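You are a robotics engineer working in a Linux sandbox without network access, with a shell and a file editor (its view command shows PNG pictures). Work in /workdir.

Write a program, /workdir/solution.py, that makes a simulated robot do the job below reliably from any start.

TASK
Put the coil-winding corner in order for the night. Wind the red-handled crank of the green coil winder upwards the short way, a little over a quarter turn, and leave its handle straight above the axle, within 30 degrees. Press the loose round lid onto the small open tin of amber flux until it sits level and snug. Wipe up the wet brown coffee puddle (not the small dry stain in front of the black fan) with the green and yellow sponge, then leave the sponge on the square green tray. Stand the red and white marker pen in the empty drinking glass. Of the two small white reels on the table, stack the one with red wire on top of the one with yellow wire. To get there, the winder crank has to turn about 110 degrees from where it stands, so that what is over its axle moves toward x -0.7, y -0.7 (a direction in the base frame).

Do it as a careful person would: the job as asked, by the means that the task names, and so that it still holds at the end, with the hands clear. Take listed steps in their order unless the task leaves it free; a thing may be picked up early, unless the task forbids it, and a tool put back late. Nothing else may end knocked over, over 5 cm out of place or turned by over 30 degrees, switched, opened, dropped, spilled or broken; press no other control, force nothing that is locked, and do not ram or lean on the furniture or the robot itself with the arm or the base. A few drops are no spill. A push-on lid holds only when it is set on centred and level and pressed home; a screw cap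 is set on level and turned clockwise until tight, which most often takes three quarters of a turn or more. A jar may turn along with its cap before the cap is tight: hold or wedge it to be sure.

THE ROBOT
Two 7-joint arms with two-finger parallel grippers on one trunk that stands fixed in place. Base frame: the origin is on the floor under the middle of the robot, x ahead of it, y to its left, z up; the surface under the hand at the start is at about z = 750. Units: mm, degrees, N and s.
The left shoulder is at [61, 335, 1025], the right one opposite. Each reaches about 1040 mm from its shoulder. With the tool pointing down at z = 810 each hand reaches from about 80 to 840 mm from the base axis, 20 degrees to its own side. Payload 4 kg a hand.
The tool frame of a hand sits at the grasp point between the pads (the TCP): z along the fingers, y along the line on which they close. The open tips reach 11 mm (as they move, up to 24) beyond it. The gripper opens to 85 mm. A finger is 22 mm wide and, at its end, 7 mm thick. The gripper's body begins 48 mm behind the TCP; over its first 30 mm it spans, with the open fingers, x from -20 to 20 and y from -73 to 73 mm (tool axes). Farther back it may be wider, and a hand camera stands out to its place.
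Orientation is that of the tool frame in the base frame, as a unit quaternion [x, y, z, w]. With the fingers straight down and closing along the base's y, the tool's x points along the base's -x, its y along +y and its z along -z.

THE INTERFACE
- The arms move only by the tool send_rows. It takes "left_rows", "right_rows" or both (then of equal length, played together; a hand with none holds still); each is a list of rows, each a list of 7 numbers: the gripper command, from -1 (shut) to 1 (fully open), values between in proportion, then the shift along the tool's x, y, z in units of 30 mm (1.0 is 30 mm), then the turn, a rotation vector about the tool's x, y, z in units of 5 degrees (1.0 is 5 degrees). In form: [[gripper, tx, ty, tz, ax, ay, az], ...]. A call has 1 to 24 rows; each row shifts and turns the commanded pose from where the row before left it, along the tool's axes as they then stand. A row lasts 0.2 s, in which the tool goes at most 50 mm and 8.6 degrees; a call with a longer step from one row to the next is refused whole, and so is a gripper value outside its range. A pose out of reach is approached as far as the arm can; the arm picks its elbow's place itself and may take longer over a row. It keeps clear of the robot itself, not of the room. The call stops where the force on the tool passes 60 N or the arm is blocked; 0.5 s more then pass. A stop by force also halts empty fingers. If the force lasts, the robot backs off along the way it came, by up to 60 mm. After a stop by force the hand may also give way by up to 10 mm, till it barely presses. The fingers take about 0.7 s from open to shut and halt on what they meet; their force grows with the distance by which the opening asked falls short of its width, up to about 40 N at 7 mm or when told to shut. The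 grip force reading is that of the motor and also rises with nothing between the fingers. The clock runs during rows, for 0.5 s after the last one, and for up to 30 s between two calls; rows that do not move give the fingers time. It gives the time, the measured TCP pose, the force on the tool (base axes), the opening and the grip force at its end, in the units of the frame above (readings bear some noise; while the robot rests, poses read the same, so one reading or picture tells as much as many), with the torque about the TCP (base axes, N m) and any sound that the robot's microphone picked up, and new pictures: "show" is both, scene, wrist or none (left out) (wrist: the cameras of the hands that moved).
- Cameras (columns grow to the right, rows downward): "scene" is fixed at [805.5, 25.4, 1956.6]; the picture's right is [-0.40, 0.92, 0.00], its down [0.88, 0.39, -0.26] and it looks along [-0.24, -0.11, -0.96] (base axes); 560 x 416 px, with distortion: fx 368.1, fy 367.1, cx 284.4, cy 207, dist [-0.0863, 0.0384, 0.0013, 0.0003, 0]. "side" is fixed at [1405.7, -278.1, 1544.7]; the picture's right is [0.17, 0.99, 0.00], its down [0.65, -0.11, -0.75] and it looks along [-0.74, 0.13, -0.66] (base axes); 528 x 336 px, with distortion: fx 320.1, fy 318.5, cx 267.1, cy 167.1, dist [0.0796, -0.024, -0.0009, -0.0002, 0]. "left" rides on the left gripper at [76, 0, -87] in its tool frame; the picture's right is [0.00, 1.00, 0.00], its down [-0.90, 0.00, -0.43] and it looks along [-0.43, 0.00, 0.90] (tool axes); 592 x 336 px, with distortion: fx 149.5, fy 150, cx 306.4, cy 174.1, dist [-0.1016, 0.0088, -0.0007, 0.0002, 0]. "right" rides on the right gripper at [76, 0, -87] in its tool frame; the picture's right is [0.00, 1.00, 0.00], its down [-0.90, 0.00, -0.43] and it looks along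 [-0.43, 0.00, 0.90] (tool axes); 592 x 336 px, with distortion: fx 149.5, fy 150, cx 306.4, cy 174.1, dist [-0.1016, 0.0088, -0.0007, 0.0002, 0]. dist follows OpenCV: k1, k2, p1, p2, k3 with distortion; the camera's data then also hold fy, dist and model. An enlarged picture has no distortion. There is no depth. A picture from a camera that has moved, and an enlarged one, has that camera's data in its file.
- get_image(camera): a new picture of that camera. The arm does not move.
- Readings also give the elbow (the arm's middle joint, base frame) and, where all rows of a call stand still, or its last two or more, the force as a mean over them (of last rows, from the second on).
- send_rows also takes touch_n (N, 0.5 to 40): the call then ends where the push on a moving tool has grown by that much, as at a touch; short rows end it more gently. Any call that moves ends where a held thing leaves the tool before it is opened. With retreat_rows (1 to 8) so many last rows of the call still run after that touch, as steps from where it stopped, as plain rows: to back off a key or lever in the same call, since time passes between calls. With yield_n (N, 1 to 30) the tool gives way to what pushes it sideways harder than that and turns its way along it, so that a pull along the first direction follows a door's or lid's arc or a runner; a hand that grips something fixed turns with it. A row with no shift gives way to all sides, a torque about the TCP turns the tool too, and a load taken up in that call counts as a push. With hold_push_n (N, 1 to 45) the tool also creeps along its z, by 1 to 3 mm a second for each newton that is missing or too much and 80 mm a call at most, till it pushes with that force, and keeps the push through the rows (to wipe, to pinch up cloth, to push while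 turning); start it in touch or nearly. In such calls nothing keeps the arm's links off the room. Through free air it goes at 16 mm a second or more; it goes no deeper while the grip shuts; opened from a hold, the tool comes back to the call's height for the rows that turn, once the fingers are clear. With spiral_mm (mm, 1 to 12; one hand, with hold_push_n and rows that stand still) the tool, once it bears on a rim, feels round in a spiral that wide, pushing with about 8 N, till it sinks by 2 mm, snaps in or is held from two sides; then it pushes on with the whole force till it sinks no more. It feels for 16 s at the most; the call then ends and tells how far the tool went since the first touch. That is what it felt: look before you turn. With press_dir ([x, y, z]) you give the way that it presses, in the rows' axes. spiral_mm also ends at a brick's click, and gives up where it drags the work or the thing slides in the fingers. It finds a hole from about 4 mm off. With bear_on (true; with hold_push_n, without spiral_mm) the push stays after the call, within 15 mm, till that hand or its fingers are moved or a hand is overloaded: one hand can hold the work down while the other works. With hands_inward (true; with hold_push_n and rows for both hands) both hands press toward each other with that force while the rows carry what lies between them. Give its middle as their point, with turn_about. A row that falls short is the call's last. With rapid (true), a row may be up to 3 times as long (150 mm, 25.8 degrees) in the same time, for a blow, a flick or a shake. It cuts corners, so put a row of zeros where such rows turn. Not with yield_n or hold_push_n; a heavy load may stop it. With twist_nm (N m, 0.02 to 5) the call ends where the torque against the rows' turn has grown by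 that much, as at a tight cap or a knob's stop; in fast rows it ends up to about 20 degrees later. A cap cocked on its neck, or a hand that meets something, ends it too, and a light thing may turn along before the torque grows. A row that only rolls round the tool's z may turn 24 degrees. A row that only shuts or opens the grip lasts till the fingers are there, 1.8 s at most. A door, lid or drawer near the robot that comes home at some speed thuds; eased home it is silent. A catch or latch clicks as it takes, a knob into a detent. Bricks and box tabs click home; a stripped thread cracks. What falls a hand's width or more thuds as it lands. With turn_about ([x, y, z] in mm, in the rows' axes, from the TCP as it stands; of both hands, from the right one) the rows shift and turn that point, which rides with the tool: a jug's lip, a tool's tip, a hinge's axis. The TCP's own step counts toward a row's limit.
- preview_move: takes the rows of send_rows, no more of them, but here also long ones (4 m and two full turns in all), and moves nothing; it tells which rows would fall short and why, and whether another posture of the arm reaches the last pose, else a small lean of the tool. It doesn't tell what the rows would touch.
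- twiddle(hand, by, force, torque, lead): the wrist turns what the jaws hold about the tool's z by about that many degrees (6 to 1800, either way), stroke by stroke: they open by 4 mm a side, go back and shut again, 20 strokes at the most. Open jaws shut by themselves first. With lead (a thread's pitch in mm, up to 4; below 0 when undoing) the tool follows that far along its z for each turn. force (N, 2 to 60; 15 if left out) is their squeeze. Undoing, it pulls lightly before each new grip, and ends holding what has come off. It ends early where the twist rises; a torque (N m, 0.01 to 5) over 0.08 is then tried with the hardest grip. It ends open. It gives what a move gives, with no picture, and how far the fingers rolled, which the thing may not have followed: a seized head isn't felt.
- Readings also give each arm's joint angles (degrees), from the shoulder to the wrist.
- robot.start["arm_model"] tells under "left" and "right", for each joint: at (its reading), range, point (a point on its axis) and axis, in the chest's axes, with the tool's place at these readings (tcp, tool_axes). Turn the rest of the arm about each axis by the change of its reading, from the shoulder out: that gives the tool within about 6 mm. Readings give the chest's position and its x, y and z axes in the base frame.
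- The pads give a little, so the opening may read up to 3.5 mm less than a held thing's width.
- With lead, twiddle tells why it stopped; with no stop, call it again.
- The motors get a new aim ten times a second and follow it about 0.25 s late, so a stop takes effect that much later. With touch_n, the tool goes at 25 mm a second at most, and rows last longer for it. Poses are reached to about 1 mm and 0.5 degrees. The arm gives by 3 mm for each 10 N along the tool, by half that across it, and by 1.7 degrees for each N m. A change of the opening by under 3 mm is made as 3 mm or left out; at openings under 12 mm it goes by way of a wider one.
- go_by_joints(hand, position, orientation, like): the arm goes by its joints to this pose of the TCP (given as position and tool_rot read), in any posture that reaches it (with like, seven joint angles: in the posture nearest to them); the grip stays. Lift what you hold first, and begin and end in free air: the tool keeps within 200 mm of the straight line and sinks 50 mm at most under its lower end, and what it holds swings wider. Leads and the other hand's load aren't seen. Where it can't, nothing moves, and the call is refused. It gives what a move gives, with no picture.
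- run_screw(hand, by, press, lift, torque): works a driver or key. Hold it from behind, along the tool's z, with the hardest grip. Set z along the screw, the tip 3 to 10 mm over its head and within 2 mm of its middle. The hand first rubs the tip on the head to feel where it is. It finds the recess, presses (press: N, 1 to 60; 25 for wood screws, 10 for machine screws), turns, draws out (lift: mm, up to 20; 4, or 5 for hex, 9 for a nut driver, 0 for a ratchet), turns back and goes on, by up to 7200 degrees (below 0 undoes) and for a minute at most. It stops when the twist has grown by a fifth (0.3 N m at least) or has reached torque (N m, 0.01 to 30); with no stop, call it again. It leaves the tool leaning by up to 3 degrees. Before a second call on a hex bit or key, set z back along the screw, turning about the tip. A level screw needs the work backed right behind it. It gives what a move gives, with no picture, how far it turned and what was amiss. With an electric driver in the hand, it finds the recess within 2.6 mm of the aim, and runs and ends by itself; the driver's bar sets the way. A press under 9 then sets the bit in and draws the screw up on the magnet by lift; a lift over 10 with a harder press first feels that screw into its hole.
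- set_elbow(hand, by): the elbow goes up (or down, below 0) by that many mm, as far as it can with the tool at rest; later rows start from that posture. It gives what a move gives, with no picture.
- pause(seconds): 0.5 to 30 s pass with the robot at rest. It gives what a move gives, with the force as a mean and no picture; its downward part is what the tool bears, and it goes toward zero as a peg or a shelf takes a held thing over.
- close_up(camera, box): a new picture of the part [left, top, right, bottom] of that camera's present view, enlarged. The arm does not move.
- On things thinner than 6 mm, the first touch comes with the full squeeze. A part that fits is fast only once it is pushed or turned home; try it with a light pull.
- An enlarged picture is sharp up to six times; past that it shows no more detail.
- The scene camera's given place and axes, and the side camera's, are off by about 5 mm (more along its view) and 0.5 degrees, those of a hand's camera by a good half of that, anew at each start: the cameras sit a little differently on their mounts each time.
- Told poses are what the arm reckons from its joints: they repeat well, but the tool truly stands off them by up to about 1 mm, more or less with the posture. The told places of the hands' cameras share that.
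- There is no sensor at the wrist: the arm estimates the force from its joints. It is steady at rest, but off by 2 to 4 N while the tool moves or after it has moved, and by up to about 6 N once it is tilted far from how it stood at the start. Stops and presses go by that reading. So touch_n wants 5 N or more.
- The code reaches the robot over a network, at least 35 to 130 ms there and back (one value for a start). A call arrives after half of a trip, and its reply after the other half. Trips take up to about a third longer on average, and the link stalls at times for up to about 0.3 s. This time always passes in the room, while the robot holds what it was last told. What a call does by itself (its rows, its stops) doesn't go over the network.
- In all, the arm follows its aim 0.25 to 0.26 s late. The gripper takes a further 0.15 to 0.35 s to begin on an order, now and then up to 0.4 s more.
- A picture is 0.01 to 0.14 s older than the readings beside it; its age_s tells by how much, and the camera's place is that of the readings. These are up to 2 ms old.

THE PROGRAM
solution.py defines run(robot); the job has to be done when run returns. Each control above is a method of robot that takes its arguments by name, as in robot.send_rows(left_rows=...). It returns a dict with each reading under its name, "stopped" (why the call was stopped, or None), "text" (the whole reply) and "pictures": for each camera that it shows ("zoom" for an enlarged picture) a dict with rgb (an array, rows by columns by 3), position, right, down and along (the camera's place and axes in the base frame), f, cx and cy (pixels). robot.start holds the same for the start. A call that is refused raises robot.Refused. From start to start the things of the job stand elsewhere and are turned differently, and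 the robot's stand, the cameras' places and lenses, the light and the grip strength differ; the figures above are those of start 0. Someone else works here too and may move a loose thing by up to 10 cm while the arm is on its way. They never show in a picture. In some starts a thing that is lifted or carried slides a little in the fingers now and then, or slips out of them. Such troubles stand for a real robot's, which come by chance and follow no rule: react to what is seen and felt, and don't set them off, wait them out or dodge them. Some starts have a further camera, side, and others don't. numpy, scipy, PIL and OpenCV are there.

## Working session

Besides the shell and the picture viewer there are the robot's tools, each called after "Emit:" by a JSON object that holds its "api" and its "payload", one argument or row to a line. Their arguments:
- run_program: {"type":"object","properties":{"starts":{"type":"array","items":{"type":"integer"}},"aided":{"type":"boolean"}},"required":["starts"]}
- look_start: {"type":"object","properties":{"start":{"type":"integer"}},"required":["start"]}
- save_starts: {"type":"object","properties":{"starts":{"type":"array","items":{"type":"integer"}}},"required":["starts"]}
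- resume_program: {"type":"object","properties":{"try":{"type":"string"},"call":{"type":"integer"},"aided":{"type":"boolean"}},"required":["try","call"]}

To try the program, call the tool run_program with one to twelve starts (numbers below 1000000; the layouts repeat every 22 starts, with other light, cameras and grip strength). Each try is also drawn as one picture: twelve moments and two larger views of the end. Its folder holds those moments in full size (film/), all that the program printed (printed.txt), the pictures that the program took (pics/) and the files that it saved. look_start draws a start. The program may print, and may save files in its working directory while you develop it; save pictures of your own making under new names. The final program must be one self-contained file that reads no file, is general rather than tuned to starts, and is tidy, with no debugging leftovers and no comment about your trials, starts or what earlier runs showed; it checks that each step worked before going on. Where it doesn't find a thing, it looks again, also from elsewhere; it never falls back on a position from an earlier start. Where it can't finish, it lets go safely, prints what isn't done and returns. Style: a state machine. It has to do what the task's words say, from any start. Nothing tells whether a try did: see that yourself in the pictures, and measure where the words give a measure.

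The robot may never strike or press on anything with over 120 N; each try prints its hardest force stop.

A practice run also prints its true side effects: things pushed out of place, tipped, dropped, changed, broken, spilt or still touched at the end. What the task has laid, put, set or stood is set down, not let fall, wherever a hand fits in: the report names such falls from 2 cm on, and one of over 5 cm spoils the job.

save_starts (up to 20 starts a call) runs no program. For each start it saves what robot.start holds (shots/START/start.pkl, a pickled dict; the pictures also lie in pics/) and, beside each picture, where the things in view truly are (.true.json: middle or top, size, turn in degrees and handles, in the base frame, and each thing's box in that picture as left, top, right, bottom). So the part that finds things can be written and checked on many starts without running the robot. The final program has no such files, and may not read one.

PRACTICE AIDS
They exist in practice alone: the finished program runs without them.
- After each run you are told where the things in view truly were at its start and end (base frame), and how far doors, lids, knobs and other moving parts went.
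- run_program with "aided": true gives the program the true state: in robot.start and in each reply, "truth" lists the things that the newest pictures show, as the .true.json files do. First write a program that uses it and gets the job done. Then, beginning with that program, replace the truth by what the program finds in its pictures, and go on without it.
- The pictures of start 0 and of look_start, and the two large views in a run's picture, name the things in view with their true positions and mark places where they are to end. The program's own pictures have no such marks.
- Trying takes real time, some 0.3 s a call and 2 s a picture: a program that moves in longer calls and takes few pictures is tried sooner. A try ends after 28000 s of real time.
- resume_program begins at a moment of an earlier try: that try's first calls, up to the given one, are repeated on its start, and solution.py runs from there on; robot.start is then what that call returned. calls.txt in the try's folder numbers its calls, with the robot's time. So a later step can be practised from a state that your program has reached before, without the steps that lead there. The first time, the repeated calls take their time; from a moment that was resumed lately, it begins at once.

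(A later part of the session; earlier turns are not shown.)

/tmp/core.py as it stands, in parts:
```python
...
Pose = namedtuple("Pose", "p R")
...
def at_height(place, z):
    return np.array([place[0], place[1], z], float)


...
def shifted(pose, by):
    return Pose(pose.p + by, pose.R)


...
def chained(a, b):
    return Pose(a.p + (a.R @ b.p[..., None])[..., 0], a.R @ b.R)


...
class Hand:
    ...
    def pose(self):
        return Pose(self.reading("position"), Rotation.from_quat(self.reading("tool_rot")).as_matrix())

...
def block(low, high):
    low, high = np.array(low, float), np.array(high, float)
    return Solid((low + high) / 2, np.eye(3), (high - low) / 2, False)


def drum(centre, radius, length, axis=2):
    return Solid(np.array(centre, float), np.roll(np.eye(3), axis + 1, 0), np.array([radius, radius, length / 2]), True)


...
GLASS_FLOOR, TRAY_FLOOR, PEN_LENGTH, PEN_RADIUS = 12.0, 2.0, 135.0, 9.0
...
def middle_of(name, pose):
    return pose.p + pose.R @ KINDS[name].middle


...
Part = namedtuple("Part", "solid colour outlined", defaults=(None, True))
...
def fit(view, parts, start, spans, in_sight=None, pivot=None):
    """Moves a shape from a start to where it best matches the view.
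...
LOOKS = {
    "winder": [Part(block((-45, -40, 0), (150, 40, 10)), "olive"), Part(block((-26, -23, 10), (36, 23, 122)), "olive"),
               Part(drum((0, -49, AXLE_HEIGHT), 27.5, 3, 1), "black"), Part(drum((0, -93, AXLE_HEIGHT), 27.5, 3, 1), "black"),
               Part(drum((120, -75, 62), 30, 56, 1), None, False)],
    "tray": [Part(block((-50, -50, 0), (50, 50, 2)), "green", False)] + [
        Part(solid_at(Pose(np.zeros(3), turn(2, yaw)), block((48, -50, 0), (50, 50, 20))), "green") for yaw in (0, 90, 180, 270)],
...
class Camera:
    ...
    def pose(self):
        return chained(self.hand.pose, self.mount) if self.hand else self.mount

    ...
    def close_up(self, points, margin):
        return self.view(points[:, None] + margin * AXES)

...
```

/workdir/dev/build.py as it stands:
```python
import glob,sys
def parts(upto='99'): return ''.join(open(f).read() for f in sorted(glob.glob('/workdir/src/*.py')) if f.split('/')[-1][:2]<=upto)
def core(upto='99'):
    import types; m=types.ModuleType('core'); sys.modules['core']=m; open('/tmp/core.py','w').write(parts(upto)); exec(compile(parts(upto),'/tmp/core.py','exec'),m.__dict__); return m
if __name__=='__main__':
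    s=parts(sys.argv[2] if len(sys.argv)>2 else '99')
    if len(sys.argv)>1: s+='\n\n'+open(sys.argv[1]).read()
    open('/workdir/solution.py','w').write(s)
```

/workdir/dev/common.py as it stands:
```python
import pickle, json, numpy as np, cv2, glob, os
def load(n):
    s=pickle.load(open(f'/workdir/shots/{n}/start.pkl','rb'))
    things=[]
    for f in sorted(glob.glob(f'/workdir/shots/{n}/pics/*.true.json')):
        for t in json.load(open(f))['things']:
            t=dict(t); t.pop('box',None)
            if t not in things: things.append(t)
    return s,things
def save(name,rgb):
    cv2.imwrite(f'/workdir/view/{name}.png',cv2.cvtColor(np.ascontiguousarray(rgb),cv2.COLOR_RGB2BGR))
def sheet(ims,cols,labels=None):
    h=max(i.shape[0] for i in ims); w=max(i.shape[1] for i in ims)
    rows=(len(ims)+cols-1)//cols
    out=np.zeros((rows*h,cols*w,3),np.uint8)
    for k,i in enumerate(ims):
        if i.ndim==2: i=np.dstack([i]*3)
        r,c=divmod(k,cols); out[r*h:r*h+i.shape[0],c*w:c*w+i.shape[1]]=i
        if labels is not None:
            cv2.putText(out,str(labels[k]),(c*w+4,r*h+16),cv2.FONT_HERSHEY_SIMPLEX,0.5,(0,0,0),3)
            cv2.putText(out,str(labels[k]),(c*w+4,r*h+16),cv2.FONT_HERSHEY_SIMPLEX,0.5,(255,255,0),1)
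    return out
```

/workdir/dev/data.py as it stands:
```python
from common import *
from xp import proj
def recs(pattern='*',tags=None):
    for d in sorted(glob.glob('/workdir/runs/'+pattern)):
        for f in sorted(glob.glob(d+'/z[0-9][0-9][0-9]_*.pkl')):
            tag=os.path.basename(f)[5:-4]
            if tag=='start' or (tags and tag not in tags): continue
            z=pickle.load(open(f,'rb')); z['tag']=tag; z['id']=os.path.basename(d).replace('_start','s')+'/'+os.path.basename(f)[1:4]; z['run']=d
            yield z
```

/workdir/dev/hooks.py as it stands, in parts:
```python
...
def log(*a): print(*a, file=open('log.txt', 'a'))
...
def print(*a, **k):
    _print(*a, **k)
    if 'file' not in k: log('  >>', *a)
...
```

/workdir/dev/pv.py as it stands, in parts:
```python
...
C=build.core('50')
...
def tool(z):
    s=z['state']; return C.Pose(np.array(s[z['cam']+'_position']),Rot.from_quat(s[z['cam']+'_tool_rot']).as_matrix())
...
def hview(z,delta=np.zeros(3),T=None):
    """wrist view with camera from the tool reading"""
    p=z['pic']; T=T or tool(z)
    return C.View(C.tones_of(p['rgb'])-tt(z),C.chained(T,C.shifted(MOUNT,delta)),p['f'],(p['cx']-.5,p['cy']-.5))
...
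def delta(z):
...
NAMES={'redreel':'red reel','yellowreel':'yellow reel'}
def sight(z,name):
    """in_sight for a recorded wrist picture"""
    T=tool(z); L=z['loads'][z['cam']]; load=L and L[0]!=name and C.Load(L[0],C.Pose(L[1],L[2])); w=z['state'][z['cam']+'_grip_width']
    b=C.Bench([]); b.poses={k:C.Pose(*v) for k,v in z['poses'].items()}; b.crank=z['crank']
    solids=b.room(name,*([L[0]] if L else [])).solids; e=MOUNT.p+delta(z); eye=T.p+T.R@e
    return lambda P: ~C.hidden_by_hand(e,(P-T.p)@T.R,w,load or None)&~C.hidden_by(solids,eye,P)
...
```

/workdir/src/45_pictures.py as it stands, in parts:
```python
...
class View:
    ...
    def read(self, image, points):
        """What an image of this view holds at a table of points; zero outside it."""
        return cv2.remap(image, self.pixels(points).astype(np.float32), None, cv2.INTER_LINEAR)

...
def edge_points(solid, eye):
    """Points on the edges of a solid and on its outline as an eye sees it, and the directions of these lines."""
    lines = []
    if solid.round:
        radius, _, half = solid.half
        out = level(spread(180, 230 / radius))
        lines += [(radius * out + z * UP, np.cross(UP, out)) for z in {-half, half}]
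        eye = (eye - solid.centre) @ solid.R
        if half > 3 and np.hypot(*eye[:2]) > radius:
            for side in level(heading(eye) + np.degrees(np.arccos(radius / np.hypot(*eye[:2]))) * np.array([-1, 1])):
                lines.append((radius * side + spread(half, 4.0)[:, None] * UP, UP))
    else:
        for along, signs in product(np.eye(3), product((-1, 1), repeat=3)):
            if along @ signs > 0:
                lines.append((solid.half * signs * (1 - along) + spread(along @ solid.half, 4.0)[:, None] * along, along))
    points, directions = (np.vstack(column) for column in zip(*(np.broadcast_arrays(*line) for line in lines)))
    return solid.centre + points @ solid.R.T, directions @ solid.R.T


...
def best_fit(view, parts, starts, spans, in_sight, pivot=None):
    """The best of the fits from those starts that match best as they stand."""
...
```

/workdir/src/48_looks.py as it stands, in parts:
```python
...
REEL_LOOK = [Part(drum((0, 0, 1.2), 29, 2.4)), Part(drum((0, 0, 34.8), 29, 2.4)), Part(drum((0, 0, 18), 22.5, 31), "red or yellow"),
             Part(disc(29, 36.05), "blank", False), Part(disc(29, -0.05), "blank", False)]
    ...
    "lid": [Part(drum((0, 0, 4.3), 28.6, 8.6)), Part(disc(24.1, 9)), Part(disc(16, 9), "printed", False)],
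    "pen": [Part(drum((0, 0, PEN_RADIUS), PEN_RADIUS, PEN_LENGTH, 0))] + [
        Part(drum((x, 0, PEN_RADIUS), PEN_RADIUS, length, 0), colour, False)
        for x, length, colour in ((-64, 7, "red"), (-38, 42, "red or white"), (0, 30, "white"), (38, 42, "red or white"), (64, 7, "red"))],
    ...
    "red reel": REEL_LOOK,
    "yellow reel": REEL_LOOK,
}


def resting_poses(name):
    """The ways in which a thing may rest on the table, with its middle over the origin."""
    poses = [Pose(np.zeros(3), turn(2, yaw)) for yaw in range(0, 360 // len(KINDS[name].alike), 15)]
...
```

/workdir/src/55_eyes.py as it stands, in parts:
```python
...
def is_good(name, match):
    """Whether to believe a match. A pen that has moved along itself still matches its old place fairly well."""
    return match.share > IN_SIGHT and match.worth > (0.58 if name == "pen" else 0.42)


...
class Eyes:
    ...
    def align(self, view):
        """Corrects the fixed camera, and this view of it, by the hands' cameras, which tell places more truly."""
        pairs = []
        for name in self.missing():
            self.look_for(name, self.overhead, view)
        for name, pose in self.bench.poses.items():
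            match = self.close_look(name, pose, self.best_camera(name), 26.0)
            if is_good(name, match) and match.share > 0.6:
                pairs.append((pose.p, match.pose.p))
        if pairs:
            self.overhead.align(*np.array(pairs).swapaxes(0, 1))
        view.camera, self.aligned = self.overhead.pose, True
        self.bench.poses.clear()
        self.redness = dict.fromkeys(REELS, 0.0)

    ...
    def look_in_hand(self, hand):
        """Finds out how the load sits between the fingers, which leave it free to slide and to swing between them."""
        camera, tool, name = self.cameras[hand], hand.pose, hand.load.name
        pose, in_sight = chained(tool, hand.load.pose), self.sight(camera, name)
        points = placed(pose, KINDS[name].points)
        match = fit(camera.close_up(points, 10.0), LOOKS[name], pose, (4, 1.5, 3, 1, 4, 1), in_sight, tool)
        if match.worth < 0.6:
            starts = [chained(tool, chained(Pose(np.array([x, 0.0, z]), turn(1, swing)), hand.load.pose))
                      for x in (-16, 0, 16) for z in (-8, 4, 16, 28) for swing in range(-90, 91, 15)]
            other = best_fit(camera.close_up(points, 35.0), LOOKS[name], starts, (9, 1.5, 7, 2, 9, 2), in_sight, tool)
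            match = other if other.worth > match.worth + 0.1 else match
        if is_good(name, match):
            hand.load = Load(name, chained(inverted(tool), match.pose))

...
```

View /workdir/view/z.png

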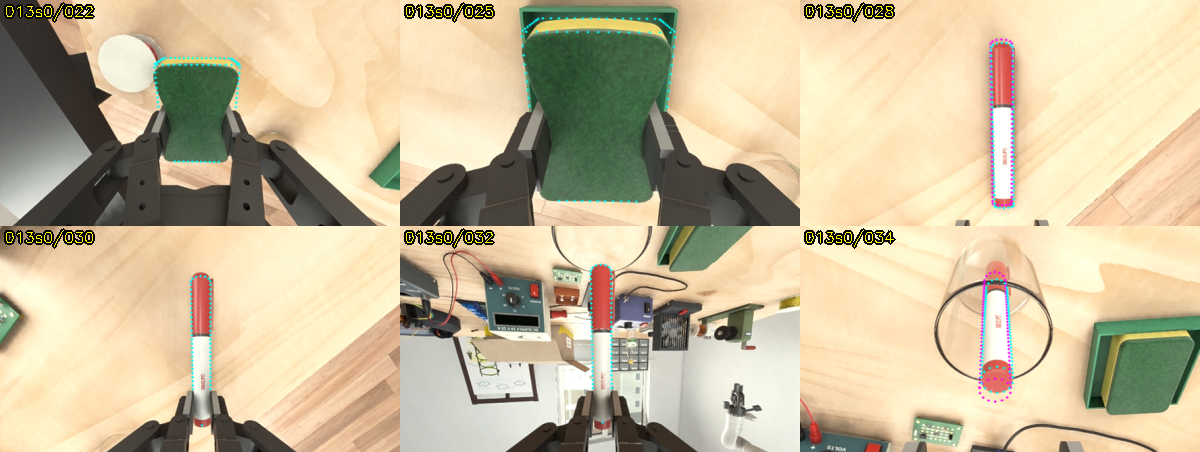

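```bash
cd /workdir/dev; cat > t15.py <<'E'
from pv import *
import sys
NM={'lid':'flux tin lid','pen':'marker pen','red reel':'wire reel','sponge':'sponge'}
def held(tag):
    out=[]
    for z in recs('*',[tag]):
        L=z['loads'][z['cam']]; n=L[0]; T=tool(z); P=C.chained(T,C.Pose(L[1],L[2])); c=C.middle_of(n,P)
        ts=[t for t in z['truth'] if t['name']==NM[n]]
        if not ts: continue
        t=min(ts,key=lambda t:np.linalg.norm(t['centre']-c))
        if np.linalg.norm(t['centre']-c)<4: out.append((z,hview(z,delta(z)),T,P,np.array(t['centre']),sight(z,n),n))
    return out
def trial(D,parts,spans,label,off=(0,0,0)):
    E=[]
    for z,v,T,P,c,ins,n in D:
        m=C.fit(v,parts,C.shifted(P,T.R@np.array(off)),spans,ins,T)
        if m.pose: E.append([*((C.middle_of(n,m.pose)-c)@T.R),Rot.from_matrix(T.R.T@m.pose.R@P.R.T@T.R).as_rotvec(degrees=True)[1],m.worth,m.share])
    E=np.array(E); print(label,len(E),'mean',E.mean(0).round(2),'std',E.std(0).round(2)[:4],'minw',E[:,4].min().round(2),flush=True)
if __name__=='__main__':
  if sys.argv[1]=='pen':
    D=held('pen_held')
    for r,L in((9,135),(8.4,135),(8,135),(8.4,138)):
        parts=[C.Part(C.drum((0,0,9),r,L,0))]+[p._replace(solid=p.solid._replace(half=p.solid.half*[r/9,r/9,1])) for p in C.LOOKS['pen'][1:]]
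        trial(D,parts,(4,1.5,3,1,4,1),(r,L))
  else:
    D=held('sponge_held')[::2]
    trial(D,C.LOOKS['sponge'],(4,1.5,3,1,4,1),'block')
    for L in(45,46):
      for zs in((0,32),(0,24,32)):
        parts=[C.Part(C.block((-L,-23,0),(L,23,32)),'green or yellow',False)]+[C.Part(C.block((x,-21,z),(x,21,z))) for x in(-L,L) for z in zs]
        trial(D,parts,(4,0,3,0,0,0),(L,zs))
E
python3 t15.py pen & python3 t15.py sponge; wait
```

```text
(9, 135) 33 mean [-0.54 -0.23  4.14 -2.29  0.8   0.72] std [1.73 1.52 1.27 1.36] minw 0.68
block 30 mean [-0.36  0.14  2.97 -4.02  0.57  0.71] std [0.85 0.68 0.73 0.58] minw 0.52
(45, (0, 32)) 30 mean [ 2.16  0.05 -2.39  0.    0.59  1.  ] std [0.79 0.54 0.69 0.  ] minw 0.55
(8.4, 135) 33 mean [-0.94 -0.19  0.33 -0.13  0.81  0.73] std [0.82 1.49 1.08 1.42] minw 0.7
(45, (0, 24, 32)) 30 mean [ 2.3   0.05 -2.49  0.    0.6   1.  ] std [0.79 0.54 0.64 0.  ] minw 0.56
(46, (0, 32)) 30 mean [ 1.06  0.05 -0.78  0.    0.59  1.  ] std [1.06 0.54 0.84 0.  ] minw 0.55
(8, 135) 33 mean [-1.36 -0.19 -2.59  1.33  0.77  0.76] std [1.63 1.46 2.1  1.3 ] minw 0.66
(46, (0, 24, 32)) 30 mean [ 0.94  0.05 -0.69  0.    0.6   1.  ] std [0.73 0.54 0.63 0.  ] minw 0.56
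(8.4, 138) 33 mean [-2.14 -0.18  0.07 -0.13  0.8   0.73] std [1.19 1.48 1.78 1.06] minw 0.7
```

```bash
cd /workdir/dev; cat > ed.py <<'E'
def sub(p,*pairs):
    p='/workdir/src/'+p; s=open(p).read()
    for a,b in pairs:
        assert s.count(a)==1,(p,a,s.count(a)); s=s.replace(a,b)
    open(p,'w').write(s)
E
python3 - <<'E'
from ed import sub
sub('45_pictures.py',("            if along @ signs > 0:\n","            if along @ (signs * solid.half) > 0:\n"))
sub('48_looks.py',('''[Part(drum((0, 0, PEN_RADIUS), PEN_RADIUS, PEN_LENGTH, 0))]''','''[Part(drum((0, 0, PEN_RADIUS), 8.4, PEN_LENGTH, 0))]'''),
('''drum((x, 0, PEN_RADIUS), PEN_RADIUS, length, 0), colour''','''drum((x, 0, PEN_RADIUS), 8.4, length, 0), colour'''),
('''    "yellow reel": REEL_LOOK,
}
''','''    "yellow reel": REEL_LOOK,
}
# The fingers pinch the sponge's sides in, so only its ends keep their shape.
HELD_LOOKS = LOOKS | {"sponge": [Part(block((-46.5, -23, 0), (46.5, 23, 32)), "green or yellow", False)] + [
    Part(block((x, -21, z), (x, 21, z))) for x in (-46.5, 46.5) for z in (0, 24, 32)]}
'''))
sub('55_eyes.py',("match = fit(camera.close_up(points, 10.0), LOOKS[name],","match = fit(camera.close_up(points, 10.0), HELD_LOOKS[name],"),
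("best_fit(camera.close_up(points, 35.0), LOOKS[name],","best_fit(camera.close_up(points, 35.0), HELD_LOOKS[name],"),
("if is_good(name, match) and match.share > 0.6:","if match.worth > 0.55 and match.share > 0.75:"))
E
cat > t16.py <<'E'
from t15 import *
if sys.argv[1]=='a':
    D=held('sponge_held')[::2]
    trial(D,C.HELD_LOOKS['sponge'],(4,1.5,3,1,4,1),'sp all'); trial(D,C.HELD_LOOKS['sponge'],(4,0,3,0,0,0),'sp xz'); trial(D,C.HELD_LOOKS['sponge'],(4,0,3,0,0,0),'sp xz off',(3,0,-3))
else:
    D=held('lid_held'); trial(D,C.LOOKS['lid'],(4,1.5,3,1,4,1),'lid');  trial(D,C.LOOKS['lid'],(4,1.5,3,1,4,1),'lid off',(3,0,3))
    D=held('redreel_held'); trial(D,C.LOOKS['red reel'],(4,1.5,3,1,4,1),'reel'); trial(D,C.LOOKS['red reel'],(4,1.5,3,1,4,1),'reel off',(3,0,3))
E
python3 t16.py a & python3 t16.py b; wait
```

```text
lid 35 mean [-1.4  -0.14 -0.11 -0.16  0.93  0.98] std [0.72 0.42 0.48 0.3 ] minw 0.87
sp all 30 mean [-0.05  0.03  1.33 -1.58  0.75  1.  ] std [0.82 0.82 0.97 1.19] minw 0.69
sp xz 30 mean [0.25 0.05 0.14 0.   0.71 1.  ] std [0.75 0.54 0.67 0.  ] minw 0.67
lid off 35 mean [-1.51 -0.14  0.08 -0.39  0.93  0.98] std [0.71 0.42 0.49 0.32] minw 0.87
sp xz off 30 mean [ 0.57  0.05 -0.14  0.    0.7   1.  ] std [1.07 0.54 1.1  0.  ] minw 0.54
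reel 27 mean [-1.81  0.02  0.66 -0.3   0.73  0.9 ] std [0.8  0.45 0.56 1.14] minw 0.59
reel off 27 mean [-1.85  0.02  0.76 -0.57  0.73  0.9 ] std [0.8  0.46 0.58 1.16] minw 0.59
```

```bash
cd /workdir/dev; cat > t17.py <<'E'
from pv import *
import sys
NM={'lid':'flux tin lid','tin':'flux tin','red reel':'wire reel','yellow reel':'wire reel'}
for tag in sys.argv[1:]:
    n=NAMES.get(tag,tag); E={}
    for z in recs('*',[tag]):
        T=tool(z); P=C.Pose(*z['poses'][n]); c=C.middle_of(n,P)
        if P.p[2]>752 or T.R[2,2]>-.95: continue
        P=C.Pose(C.at_height(P.p,750),P.R); v=hview(z,delta(z))
        m=C.fit(v,C.LOOKS[n],P,(5,5,0,0,0,0),sight(z,n)); m2=C.fit(v,C.LOOKS[n],P,(5,5,4,0,0,0),sight(z,n))
        if m.worth>.5 and m2.pose:
            loc=(c-T.p)@T.R; E.setdefault(int(loc[2]//45)*45,[]).append([*((m.pose.p-P.p)@T.R)[:2],*((m2.pose.p-P.p)@T.R),loc[0]])
    for k,e in sorted(E.items()):
        e=np.array(e); print(tag,'z~',k,len(e),'mean',e.mean(0).round(2),'std',e.std(0).round(2),flush=True)
E
python3 t17.py lid tin & python3 t17.py redreel yellowreel; wait
```

```text
lid z~ 45 18 mean [-0.88  0.04 -0.88  0.04  0.04 -0.27] std [0.79 0.37 0.77 0.38 0.49 0.73]
lid z~ 90 18 mean [-0.8   0.06 -0.99  0.05  0.57 -0.29] std [0.7  0.42 0.72 0.43 0.3  0.96]
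redreel z~ 45 9 mean [-0.8   0.28 -0.99  0.27  0.45 -0.42] std [0.38 0.39 0.33 0.41 0.26 3.24]
redreel z~ 90 16 mean [-0.78  0.25 -0.93  0.26  0.57  0.51] std [0.42 0.56 0.45 0.56 0.36 1.62]
redreel z~ 135 4 mean [-0.51  0.51 -0.72  0.51  0.9   0.17] std [1.26 0.67 1.28 0.69 0.25 0.43]
tin z~ 45 19 mean [-0.95  0.16 -1.01  0.16  0.29  8.09] std [ 0.79  0.45  0.83  0.43  0.51 21.53]
tin z~ 90 15 mean [-0.53  0.09 -0.48  0.09 -0.29 34.88] std [0.82 0.42 0.85 0.42 0.52 1.18]
yellowreel z~ 45 7 mean [-1.23 -0.05 -1.11 -0.05 -0.29 13.55] std [ 0.69  0.32  0.75  0.33  0.93 24.99]
yellowreel z~ 90 24 mean [-0.42  0.14 -0.5   0.14  0.3  14.64] std [ 0.8   0.48  0.84  0.49  0.4  26.96]
```

```bash
cd /workdir/dev; python3 build.py hooks.py; cat > lg.sh <<'E'
#!/bin/bash
# the notable lines of the logs of a run
for d in /workdir/runs/$1*; do echo "== $(basename $d)"; grep -E "BAD|>>|!|END|search|not still|multi|PRESS|swing|lowered|missing \['|align|redness \[[^]]*\]$" $d/log.txt | grep -v "far " | grep -vE "^\[[0-9]+\] survey missing \[\]|heard: snap" | cut -c1-150 | tr '\n' '|' | sed 's/  */ /g'; echo; done
E
chmod +x lg.sh
```

```text
(no output)
```

Emit:
{"api": "run_program", "payload": {
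  "starts": [1,8,12,51],
  "aided": true
}}

```text
start 1: the program ran to its end; ended at 436 s after 313 calls; force stops 0; side effects: none; picture: runs/014_start1/film.png
truly, at the start (base frame, mm): winder crank middle [490.0, 297.0, 839.0], turned to 70.0 degrees (shut 0.0, open 360.0); flux tin middle [461.0, -63.0, 761.0], turned -138.0 degrees; sponge middle [533.0, 34.0, 766.0]; pin tray middle [652.0, -179.0, 760.0], turned -2.0 degrees; marker pen middle [844.0, -389.0, 759.0], turned -3.0 degrees; rinsing glass middle [769.0, -252.0, 796.0], turned 132.0 degrees; wire reel middle [485.0, 188.0, 768.0], turned 30.0 degrees; wire reel middle [422.0, 424.0, 768.0], turned -100.0 degrees; counter reset button middle [470.0, 301.0, 876.0], slid to -0.0 (shut 0.0, open 2.0); copper wire spool middle [602.0, 331.0, 812.0], turned to 0.0 degrees (shut 0.0, open 360.0); fan rotor middle [697.0, 146.0, 842.0], turned to 0.0 degrees (shut 0.0, open 360.0); flux tin lid middle [502.0, -134.0, 754.0], turned -45.0 degrees; alcohol dispenser middle [544.0, 502.0, 793.0], turned -45.0 degrees; fume fan cord middle [663.0, 348.0, 762.0]; fume fan middle [689.0, 138.0, 829.0], turned -45.0 degrees; fume fan switch middle [663.0, 112.0, 780.0], turned to 8.0 degrees (shut 8.0, open -8.0)
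truly, at the end (base frame, mm): winder crank middle [479.0, 286.0, 862.0], turned to 177.6 degrees (shut 0.0, open 360.0); flux tin middle [461.0, -64.0, 761.0], turned -138.0 degrees; sponge middle [650.0, -177.0, 768.0]; pin tray middle [650.0, -179.0, 760.0], turned -2.0 degrees; marker pen middle [766.0, -255.0, 829.0], turned 68.0 degrees; rinsing glass middle [769.0, -252.0, 796.0], turned 132.0 degrees; wire reel middle [423.0, 423.0, 804.0], turned 148.0 degrees; wire reel middle [422.0, 424.0, 768.0], turned -100.0 degrees; counter reset button middle [470.0, 301.0, 876.0], slid to -0.0 (shut 0.0, open 2.0); alcohol dispenser middle [544.0, 502.0, 793.0], turned -45.0 degrees; copper wire spool middle [602.0, 331.0, 812.0], turned to 25.8 degrees (shut 0.0, open 360.0); fume fan plug middle [685.0, 500.0, 795.0], turned -45.0 degrees; fume fan cord middle [663.0, 348.0, 762.0]
truly, parts that move: winder crank turns from 0 (shut) to 360 (open) degrees: 70 at the start, 69.9 to 177.6 on the way, 177.6 at the end; counter reset button slides from 0 (shut) to 2 (open) mm: -0 at the start, -0 to -0 on the way, -0 at the end; copper wire spool turns from 0 (shut) to 360 (open) degrees: 0 at the start, 0 to 25.8 on the way, 25.8 at the end; fan rotor turns from 0 (shut) to 360 (open) degrees: 0 at the start, 0 to 0 on the way, 0 at the end; fume fan switch turns from 8 (shut) to -8 (open) degrees: 8 at the start, 8 to 8 on the way, 8 at the end; soldering station heater switch turns from 8 (shut) to -8 (open) degrees: 8 at the start, 8 to 8 on the way, 8 at the end; soldering station power switch turns from 8 (shut) to -8 (open) degrees: 8 at the start, 8 to 8 on the way, 8 at the end; heat dial turns from -120 (shut) to 120 (open) degrees: -60 at the start, -60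 to -60 on the way, -60 at the end
TAKE_PEN: no hand can get at the pen
TAKE_PEN: no hand can get at the pen
TAKE_PEN: no hand can get at the pen

start 8: the program ran to its end; ended at 324 s after 207 calls; force stops 0; side effects: none; picture: runs/014_start8/film.png
truly, at the start (base frame, mm): winder crank middle [561.0, 226.0, 839.0], turned to 70.0 degrees (shut 0.0, open 360.0); flux tin middle [488.0, -184.0, 761.0], turned 45.0 degrees; sponge middle [594.0, -45.0, 766.0]; pin tray middle [754.0, -230.0, 760.0], turned -134.0 degrees; marker pen middle [776.0, -409.0, 759.0], turned 120.0 degrees; rinsing glass middle [644.0, -323.0, 796.0], turned 102.0 degrees; wire reel middle [625.0, 180.0, 768.0], turned 12.0 degrees; wire reel middle [319.0, 2.0, 768.0], turned -150.0 degrees; counter reset button middle [541.0, 230.0, 876.0], slid to -0.0 (shut 0.0, open 2.0); flux tin lid middle [573.0, -205.0, 754.0], turned -45.0 degrees
truly, at the end (base frame, mm): winder crank middle [549.0, 214.0, 862.0], turned to 179.8 degrees (shut 0.0, open 360.0); flux tin middle [489.0, -183.0, 761.0], turned 44.0 degrees; sponge middle [752.0, -230.0, 768.0]; pin tray middle [753.0, -229.0, 760.0], turned -134.0 degrees; marker pen middle [644.0, -322.0, 829.0], turned 82.0 degrees; rinsing glass middle [644.0, -323.0, 796.0], turned 102.0 degrees; wire reel middle [320.0, 2.0, 804.0], turned 99.0 degrees; wire reel middle [319.0, 2.0, 768.0], turned -150.0 degrees; counter reset button middle [541.0, 230.0, 876.0], slid to -0.0 (shut 0.0, open 2.0); alcohol dispenser middle [615.0, 431.0, 793.0], turned -45.0 degrees
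truly, parts that move: winder crank turns from 0 (shut) to 360 (open) degrees: 70 at the start, 69.9 to 179.8 on the way, 179.8 at the end; counter reset button slides from 0 (shut) to 2 (open) mm: -0 at the start, -0 to -0 on the way, -0 at the end; copper wire spool turns from 0 (shut) to 360 (open) degrees: 0 at the start, 0 to 25.4 on the way, 25.4 at the end; fan rotor turns from 0 (shut) to 360 (open) degrees: 0 at the start, 0 to 0 on the way, 0 at the end; soldering station power switch turns from 8 (shut) to -8 (open) degrees: 8 at the start, 8 to 8 on the way, 8 at the end; fume fan switch turns from 8 (shut) to -8 (open) degrees: 8 at the start, 8 to 8 on the way, 8 at the end; soldering station heater switch turns from 8 (shut) to -8 (open) degrees: 8 at the start, 8 to 8 on the way, 8 at the end; heat dial turns from -120 (shut) to 120 (open) degrees: -60 at the start, -60 to -60 on the way, -60 at the end

start 12: the program ran to its end; ended at 364 s after 245 calls; force stops 0; side effects: none; picture: runs/014_start12/film.png
truly, at the start (base frame, mm): winder crank middle [606.0, 363.0, 839.0], turned to 70.0 degrees (shut 0.0, open 360.0); flux tin middle [411.0, 78.0, 761.0], turned -92.0 degrees; sponge middle [456.0, 184.0, 766.0]; pin tray middle [314.0, -104.0, 760.0], turned 94.0 degrees; marker pen middle [384.0, -403.0, 759.0], turned -17.0 degrees; rinsing glass middle [404.0, -275.0, 796.0], turned -14.0 degrees; wire reel middle [617.0, 311.0, 768.0], turned 162.0 degrees; wire reel middle [303.0, 373.0, 768.0], turned -139.0 degrees; heat dial middle [605.0, -92.0, 834.0], turned to -60.0 degrees (shut -120.0, open 120.0); soldering station heater switch middle [603.0, -38.0, 829.0], turned to 8.0 degrees (shut 8.0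, open -8.0); counter reset button middle [595.0, 380.0, 876.0], slid to -0.0 (shut 0.0, open 2.0); soldering station power switch middle [576.0, -42.0, 786.0], turned to 8.0 degrees (shut 8.0, open -8.0); soldering iron cord middle [511.0, -75.0, 757.0]; soldering iron middle [604.0, -195.0, 790.0], turned -90.0 degrees; soldering station middle [634.0, -75.0, 787.0], turned -90.0 degrees; fan rotor middle [646.0, 110.0, 842.0], turned to 0.0 degrees (shut 0.0, open 360.0)
truly, at the end (base frame, mm): winder crank middle [591.0, 363.0, 862.0], turned to 177.4 degrees (shut 0.0, open 360.0); flux tin middle [411.0, 80.0, 761.0], turned -94.0 degrees; sponge middle [315.0, -101.0, 768.0]; pin tray middle [314.0, -101.0, 760.0], turned 94.0 degrees; marker pen middle [407.0, -271.0, 829.0], turned -123.0 degrees; rinsing glass middle [404.0, -275.0, 796.0], turned -14.0 degrees; wire reel middle [304.0, 373.0, 804.0], turned 150.0 degrees; wire reel middle [303.0, 373.0, 768.0], turned -139.0 degrees; counter reset button middle [595.0, 380.0, 876.0], slid to -0.0 (shut 0.0, open 2.0); arm switch middle [535.0, -578.0, 800.0], turned to 8.0 degrees (shut 8.0, open -8.0); auto switch middle [535.0, -612.0, 800.0], turned to 8.0 degrees (shut 8.0, open -8.0); driver power plug middle [603.0, -576.0, 817.0], turned -90.0 degrees; volts dial middle [556.0, -394.0, 805.0], turned to 0.0 degrees (shut -120.0, open 120.0); power lead middle [570.0, -512.0, 788.0]; power lead middle [568.0, -501.0, 786.0]; fire button middle [535.0, -647.0, 797.0], slid to -0.0 (shut 0.0, open 2.0)
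truly, parts that move: winder crank turns from 0 (shut) to 360 (open) degrees: 70 at the start, 69.9 to 178.5 on the way, 177.4 at the end; heat dial turns from -120 (shut) to 120 (open) degrees: -60 at the start, -60 to -60 on the way, -60 at the end; soldering station heater switch turns from 8 (shut) to -8 (open) degrees: 8 at the start, 8 to 8 on the way, 8 at the end; counter reset button slides from 0 (shut) to 2 (open) mm: -0 at the start, -0 to -0 on the way, -0 at the end; soldering station power switch turns from 8 (shut) to -8 (open) degrees: 8 at the start, 8 to 8 on the way, 8 at the end; fan rotor turns from 0 (shut) to 360 (open) degrees: 0 at the start, 0 to 0 on the way, 0 at the end; arm switch turns from 8 (shut) to -8 (open) degrees: 8 at the start, 8 to 8 on the way, 8 at the end; auto switch turns from 8 (shut) to -8 (open) degrees: 8 at the start, 8 to 8 on the way, 8 at the end
STACK_REEL: the right hand has no room to rise

start 51: the program ran to its end; ended at 646 s after 455 calls; force stops 0; side effects: flux tin was pushed out of place; picture: runs/014_start51/film.png
truly, at the start (base frame, mm): winder crank middle [561.0, 296.0, 839.0], turned to 70.0 degrees (shut 0.0, open 360.0); flux tin middle [653.0, -83.0, 761.0], turned -135.0 degrees; sponge middle [631.0, 50.0, 766.0]; pin tray middle [738.0, -169.0, 760.0], turned -144.0 degrees; marker pen middle [706.0, -317.0, 759.0], turned 177.0 degrees; rinsing glass middle [936.0, -352.0, 796.0], turned 51.0 degrees; wire reel middle [383.0, 119.0, 768.0], turned 55.0 degrees; wire reel middle [429.0, 341.0, 768.0], turned 23.0 degrees; counter reset button middle [541.0, 301.0, 876.0], slid to -0.0 (shut 0.0, open 2.0); flux tin lid middle [573.0, -134.0, 754.0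], turned -45.0 degrees
truly, at the end (base frame, mm): winder crank middle [547.0, 283.0, 862.0], turned to 190.6 degrees (shut 0.0, open 360.0); flux tin middle [507.0, 24.0, 761.0], turned -70.0 degrees; sponge middle [737.0, -171.0, 768.0]; pin tray middle [736.0, -170.0, 760.0], turned -144.0 degrees; marker pen middle [917.0, -361.0, 827.0], turned -155.0 degrees; rinsing glass middle [936.0, -352.0, 796.0], turned 51.0 degrees; wire reel middle [429.0, 340.0, 804.0], turned 44.0 degrees; wire reel middle [429.0, 341.0, 768.0], turned 23.0 degrees; counter reset button middle [541.0, 301.0, 876.0], slid to -0.0 (shut 0.0, open 2.0); alcohol dispenser middle [615.0, 502.0, 793.0], turned -45.0 degrees; copper wire spool middle [673.0, 331.0, 812.0], turned to 32.0 degrees (shut 0.0, open 360.0); fume fan plug middle [756.0, 500.0, 795.0], turned -45.0 degrees
truly, parts that move: winder crank turns from 0 (shut) to 360 (open) degrees: 70 at the start, 69.8 to 190.6 on the way, 190.6 at the end; counter reset button slides from 0 (shut) to 2 (open) mm: -0 at the start, -0 to -0 on the way, -0 at the end; copper wire spool turns from 0 (shut) to 360 (open) degrees: 0 at the start, 0 to 32 on the way, 32 at the end; fan rotor turns from 0 (shut) to 360 (open) degrees: 0 at the start, 0 to 0 on the way, 0 at the end; fume fan switch turns from 8 (shut) to -8 (open) degrees: 8 at the start, 8 to 8 on the way, 8 at the end; soldering station heater switch turns from 8 (shut) to -8 (open) degrees: 8 at the start, 8 to 8 on the way, 8 at the end; heat dial turns from -120 (shut) to 120 (open) degrees: -60 at the start, -60 to -60 on the way, -60 at the end; soldering station power switch turns from 8 (shut) to -8 (open) degrees: 8 at the start, 8 to 8 on the way, 8 at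 the end
PRESS_LID: the lid does not sit well with the tin
SET_LID: the tin is not where it was
TAKE_LID: the tin has not been found
SET_LID: the tin is not where it was
SET_LID: the lid slipped out of the fingers
TAKE_LID: the tin has not been found
TAKE_LID: the tin has not been found
Not done: press the lid onto the tin
```

```bash
/workdir/dev/lg.sh 014
```

```text
== 014_start1
align 3 [0.9, 0.6, 5.2] 0.89| search pen scene False False False 7|[9] survey missing ['pen'] doubts [] wet 1066 redness [0.0, -0.06]| search pen right False False False 8| search pen left False False False 9| search pen right False False False 10| lowered lid -5.0 snap| lowered sponge -3.8 | >> TAKE_PEN: no hand can get at the pen| not still there: pen w0.52 o0.36 c0.85 s1.00| search pen scene False False False 31|[216] survey missing ['pen'] doubts [] wet 0 redness [0.0, -0.06]| search pen left False False False 32| search pen right False False False 33| search pen right False False False 34| search pen right False False False 35| search pen left True [548.5, 678.8, 750.0] e[-295.8, 1067.5, 0.0] 36| >> TAKE_PEN: no hand can get at the pen| not still there: pen w0.53 o0.37 c0.85 s1.00| search pen scene False False False 37|[258] survey missing ['pen'] doubts [] wet 0 redness [0.0, -0.06]| search pen left False False False 38| search pen right False False False 39| search pen left False False False 40| search pen right False False False 41| search pen left False False False 42| search pen right True [841.4, -389.1, 750.0] e[-2.6, 0.4, -0.0] 43| >> TAKE_PEN: no hand can get at the pen| lowered pen -0.5 | redness [0.24, -0.31]| lowered red reel -0.7 |END t=435 real=758 cpu=112 []|
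== 014_start12
align 7 [0.3, 4.9, 2.8] 0.64| search yellow reel scene False False False 9|[7] survey missing ['yellow reel'] doubts [] wet 1106 redness [-0.07, 0.0]| search yellow reel right False False False 10| lowered lid -5.8 snap| lowered sponge -4.5 | lowered pen -0.5 | redness [-0.3, 0.37]| >> STACK_REEL: the right hand has no room to rise| search red reel scene True [503.6, 230.5, 750.0] e[4.1, 1.5, 0.0] 43| redness [1.17, -0.53]| lowered red reel -0.4 |END t=363 real=628 cpu=92 []|
== 014_start51
align 3 [2.4, -0.1, 4.5] 0.9| 8 look winder l w0.37 o0.34 c0.43 s1.00 e[-2.7, -2.3] crank 110/110 BAD| search winder left True [534.8, 294.6, 750.0] e[-2.2, -2.4] crank 110/110 9| lowered lid -5.0 | PRESS| >> PRESS_LID: the lid does not sit well with the tin| 24 look tin r w0.03 o0.04 c0.00 s1.00 e[74.6, 14.1, -43.0] BAD| search tin right False False False 25| >> SET_LID: the tin is not where it was| search tin scene False False False 27| search lid scene True [534.2, -102.5, 750.0] 28|[195] survey missing ['tin'] doubts [] wet 1108 redness [-0.11, 0.1]| search tin right False False False 29| search tin right False False False 30| search tin right False False False 31| search tin right False False False 32| search tin left False False False 33| search tin right False False False 34| search tin left False False False 35| search tin right False False False 36| search tin left False False False 37| >> TAKE_LID: the tin has not been found| search tin scene False False False 38|[262] survey missing ['tin'] doubts [] wet 1110 redness [-0.11, 0.1]| search tin right False False False 39| search tin right False False False 40| search tin left True [432.9, 16.2, 750.0] e[-108.7, 115.3, 0.0] 41| 46 look tin r w0.21 o0.23 c0.18 s1.00 e[30.9, -69.5, -57.0] BAD| search tin right False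 False False 47| >> SET_LID: the tin is not where it was| search tin scene False False False 49| search lid scene True [486.6, 114.1, 750.0] 50|[332] survey missing ['tin'] doubts [] wet 847 redness [-0.11, 0.1]| search tin left True [437.2, 11.0, 750.0] e[-56.4, -103.0, 0.0] 51| ! 370.0 [] stopped in row 6 (left hand): the held thing left the tool; the commanded pose is now the | >> SET_LID: the lid slipped out of the fingers| not still there: tin w0.37 o0.27 c0.58 s1.00| search tin scene False False False 56| search lid scene True [498.8, 23.5, 750.0] 57|[375] survey missing ['tin'] doubts [] wet 792 redness [-0.11, 0.1]| >> TAKE_LID: the tin has not been found| search tin scene False False False 58|[375] survey missing ['tin'] doubts [] wet 792 redness [-0.11, 0.1]| >> TAKE_LID: the tin has not been found| search tin scene False False False 59|[375] survey missing ['tin'] doubts [] wet 793 redness [-0.11, 0.1]| lowered sponge -4.8 | lowered pen 1.1 | redness [-0.35, 0.31]| lowered red reel 1.9 | search tin scene False False False 95|[644] survey missing ['tin'] doubts [] wet 4 redness [1.13, -0.53]| >> Not done: press the lid onto the tin|END t=644 real=1150 cpu=163 ['press the lid onto the tin']|
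== 014_start8
align 7 [1.2, -0.5, 3.3] 0.45| lowered lid -2.9 | PRESS| lowered sponge -4.3 | lowered pen 0.7 | redness [0.28, -0.32]| lowered red reel -0.8 |END t=323 real=556 cpu=65 []|
```

```bash
cd /workdir; sed -n 1,36p runs/014_start51/log.txt | cut -c1-140; echo; sed -n 1,16p runs/014_start1/log.txt| cut -c1-140; grep -n -A12 "lowered lid" runs/014_start8/log.txt | head -6; cd dev; python3 yv.py 400 014_start51/17,18,19,20,21,22
```

```text
calib left [4.6, -1.9, 0.1]
calib right [-1.4, 0.0, 3.9]
  1 far winder l w0.55 o0.41 c0.82 s1.00 e[-0.7, 1.9] crank 110/110 
  2 far tray r w0.82 o0.74 c0.98 s0.63 e[-0.1, 0.4, -0.0] 
  3 far sponge l w0.87 o0.80 c1.00 s0.26 e[-2.8, -0.4, 0.0] 
  None far tin r w0.00 o0.00 c0.00 s0.00  
  4 far lid r w0.00 o0.00 c0.00 s0.00  
  5 far pen r w0.78 o0.70 c0.95 s1.00 e[-1.8, -0.6, 0.0] 
  6 far glass r w0.74 o0.74 c0.74 s1.00 e[-1.7, -1.8, 0.0] 
  7 far red reel l w0.89 o0.90 c0.86 s1.00 e[-1.2, 1.0, 0.0] 
  None far yellow reel l w0.00 o0.00 c0.00 s0.00  
align 3 [2.4, -0.1, 4.5] 0.9
  wet scene 1103 
[9] survey missing [] doubts [] wet 1103 redness [-0.11, 0.1]
[9] TURN_CRANK
  8 look winder l w0.37 o0.34 c0.43 s1.00 e[-2.7, -2.3] crank 110/110 BAD
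  search winder left True [534.8, 294.6, 750.0] e[-2.2, -2.4] crank 110/110 9
  10 look winder l w0.48 o0.38 c0.67 s1.00 e[0.7, 1.2] crank 110/110 
  11 look winder l w0.43 o0.36 c0.55 s1.00 e[-2.8, -2.2] crank 110/110 
  12 look winder l w0.54 o0.42 c0.77 s0.87 e[0.3, -3.5] crank -6/-11 
[84] TAKE_LID
  13 look lid r w0.84 o0.76 c0.99 s1.00 e[-0.5, -0.7, 0.5] 
  14 look lid r w0.88 o0.82 c1.00 s1.00 e[-0.4, -0.6, 0.5] 
  grip lid right p-0 r0 cost0.2 gap22
  15 held lid w0.90 o0.87 c0.94 s0.98  by [0.5, -0.1, 0.6] -0deg e[-0.8, -0.2, 0.5]
  16 look tin r w0.97 o0.97 c0.98 s1.00 e[0.5, -0.3, 0.0] 
  17 held lid w0.94 o0.94 c0.94 s0.98  by [0.0, 0.0, 0.0] -0deg e[0.1, 0.1, 0.1]
  18 look tin r w0.95 o0.95 c0.95 s0.41 e[0.6, -0.0, 0.0] 
  lowered lid -5.0 
  19 look lid r w0.86 o0.83 c0.92 s0.98 e[-1.2, 0.4, -0.1] 
  PRESS
   ! 136.9 ['heard: snap'] 
  20 look lid r w0.85 o0.80 c0.93 s0.94 e[0.4, -0.7, -1.1] 
  >> PRESS_LID: the lid does not sit well with the tin
  wet scene 1108 
[150] survey missing [] doubts [] wet 1108 redness [-0.11, 0.1]

calib left [4.9, 0.3, -3.5]
calib right [-3.8, -0.3, 5.7]
  1 far winder l w0.64 o0.51 c0.89 s1.00 e[-1.7, 0.5] crank 110/110 
  2 far tray r w0.79 o0.70 c0.97 s0.62 e[-2.2, -0.5, 0.0] 
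  None far sponge r w0.00 o0.00 c0.00 s0.00  
  None far tin r w0.00 o0.00 c0.00 s0.00  
  3 far lid r w0.00 o0.00 c0.00 s0.00  
  4 far pen r w0.82 o0.75 c0.98 s1.00 e[-3.5, 2.1, 0.0] 
  5 far glass r w0.70 o0.70 c0.70 s0.87 e[-2.4, -0.4, 0.0] 
  6 far red reel l w0.89 o0.90 c0.86 s0.29 e[-0.8, 1.6, -0.0] 
align 3 [0.9, 0.6, 5.2] 0.89
  search pen scene False False False 7
  wet scene 1066 
[9] survey missing ['pen'] doubts [] wet 1066 redness [0.0, -0.06]
  search pen right False False False 8
  search pen left False False False 9
26:  lowered lid -2.9 
27-  17 look lid r w0.89 o0.87 c0.94 s1.00 e[-0.2, -0.2, 0.4] tilt6 
28-  PRESS
29-   ! 122.0 ['heard: snap'] 
30-  18 look lid r w0.79 o0.71 c0.95 s1.00 e[0.2, -1.0, -0.5] 
31-[130] TAKE_SPONGE
```

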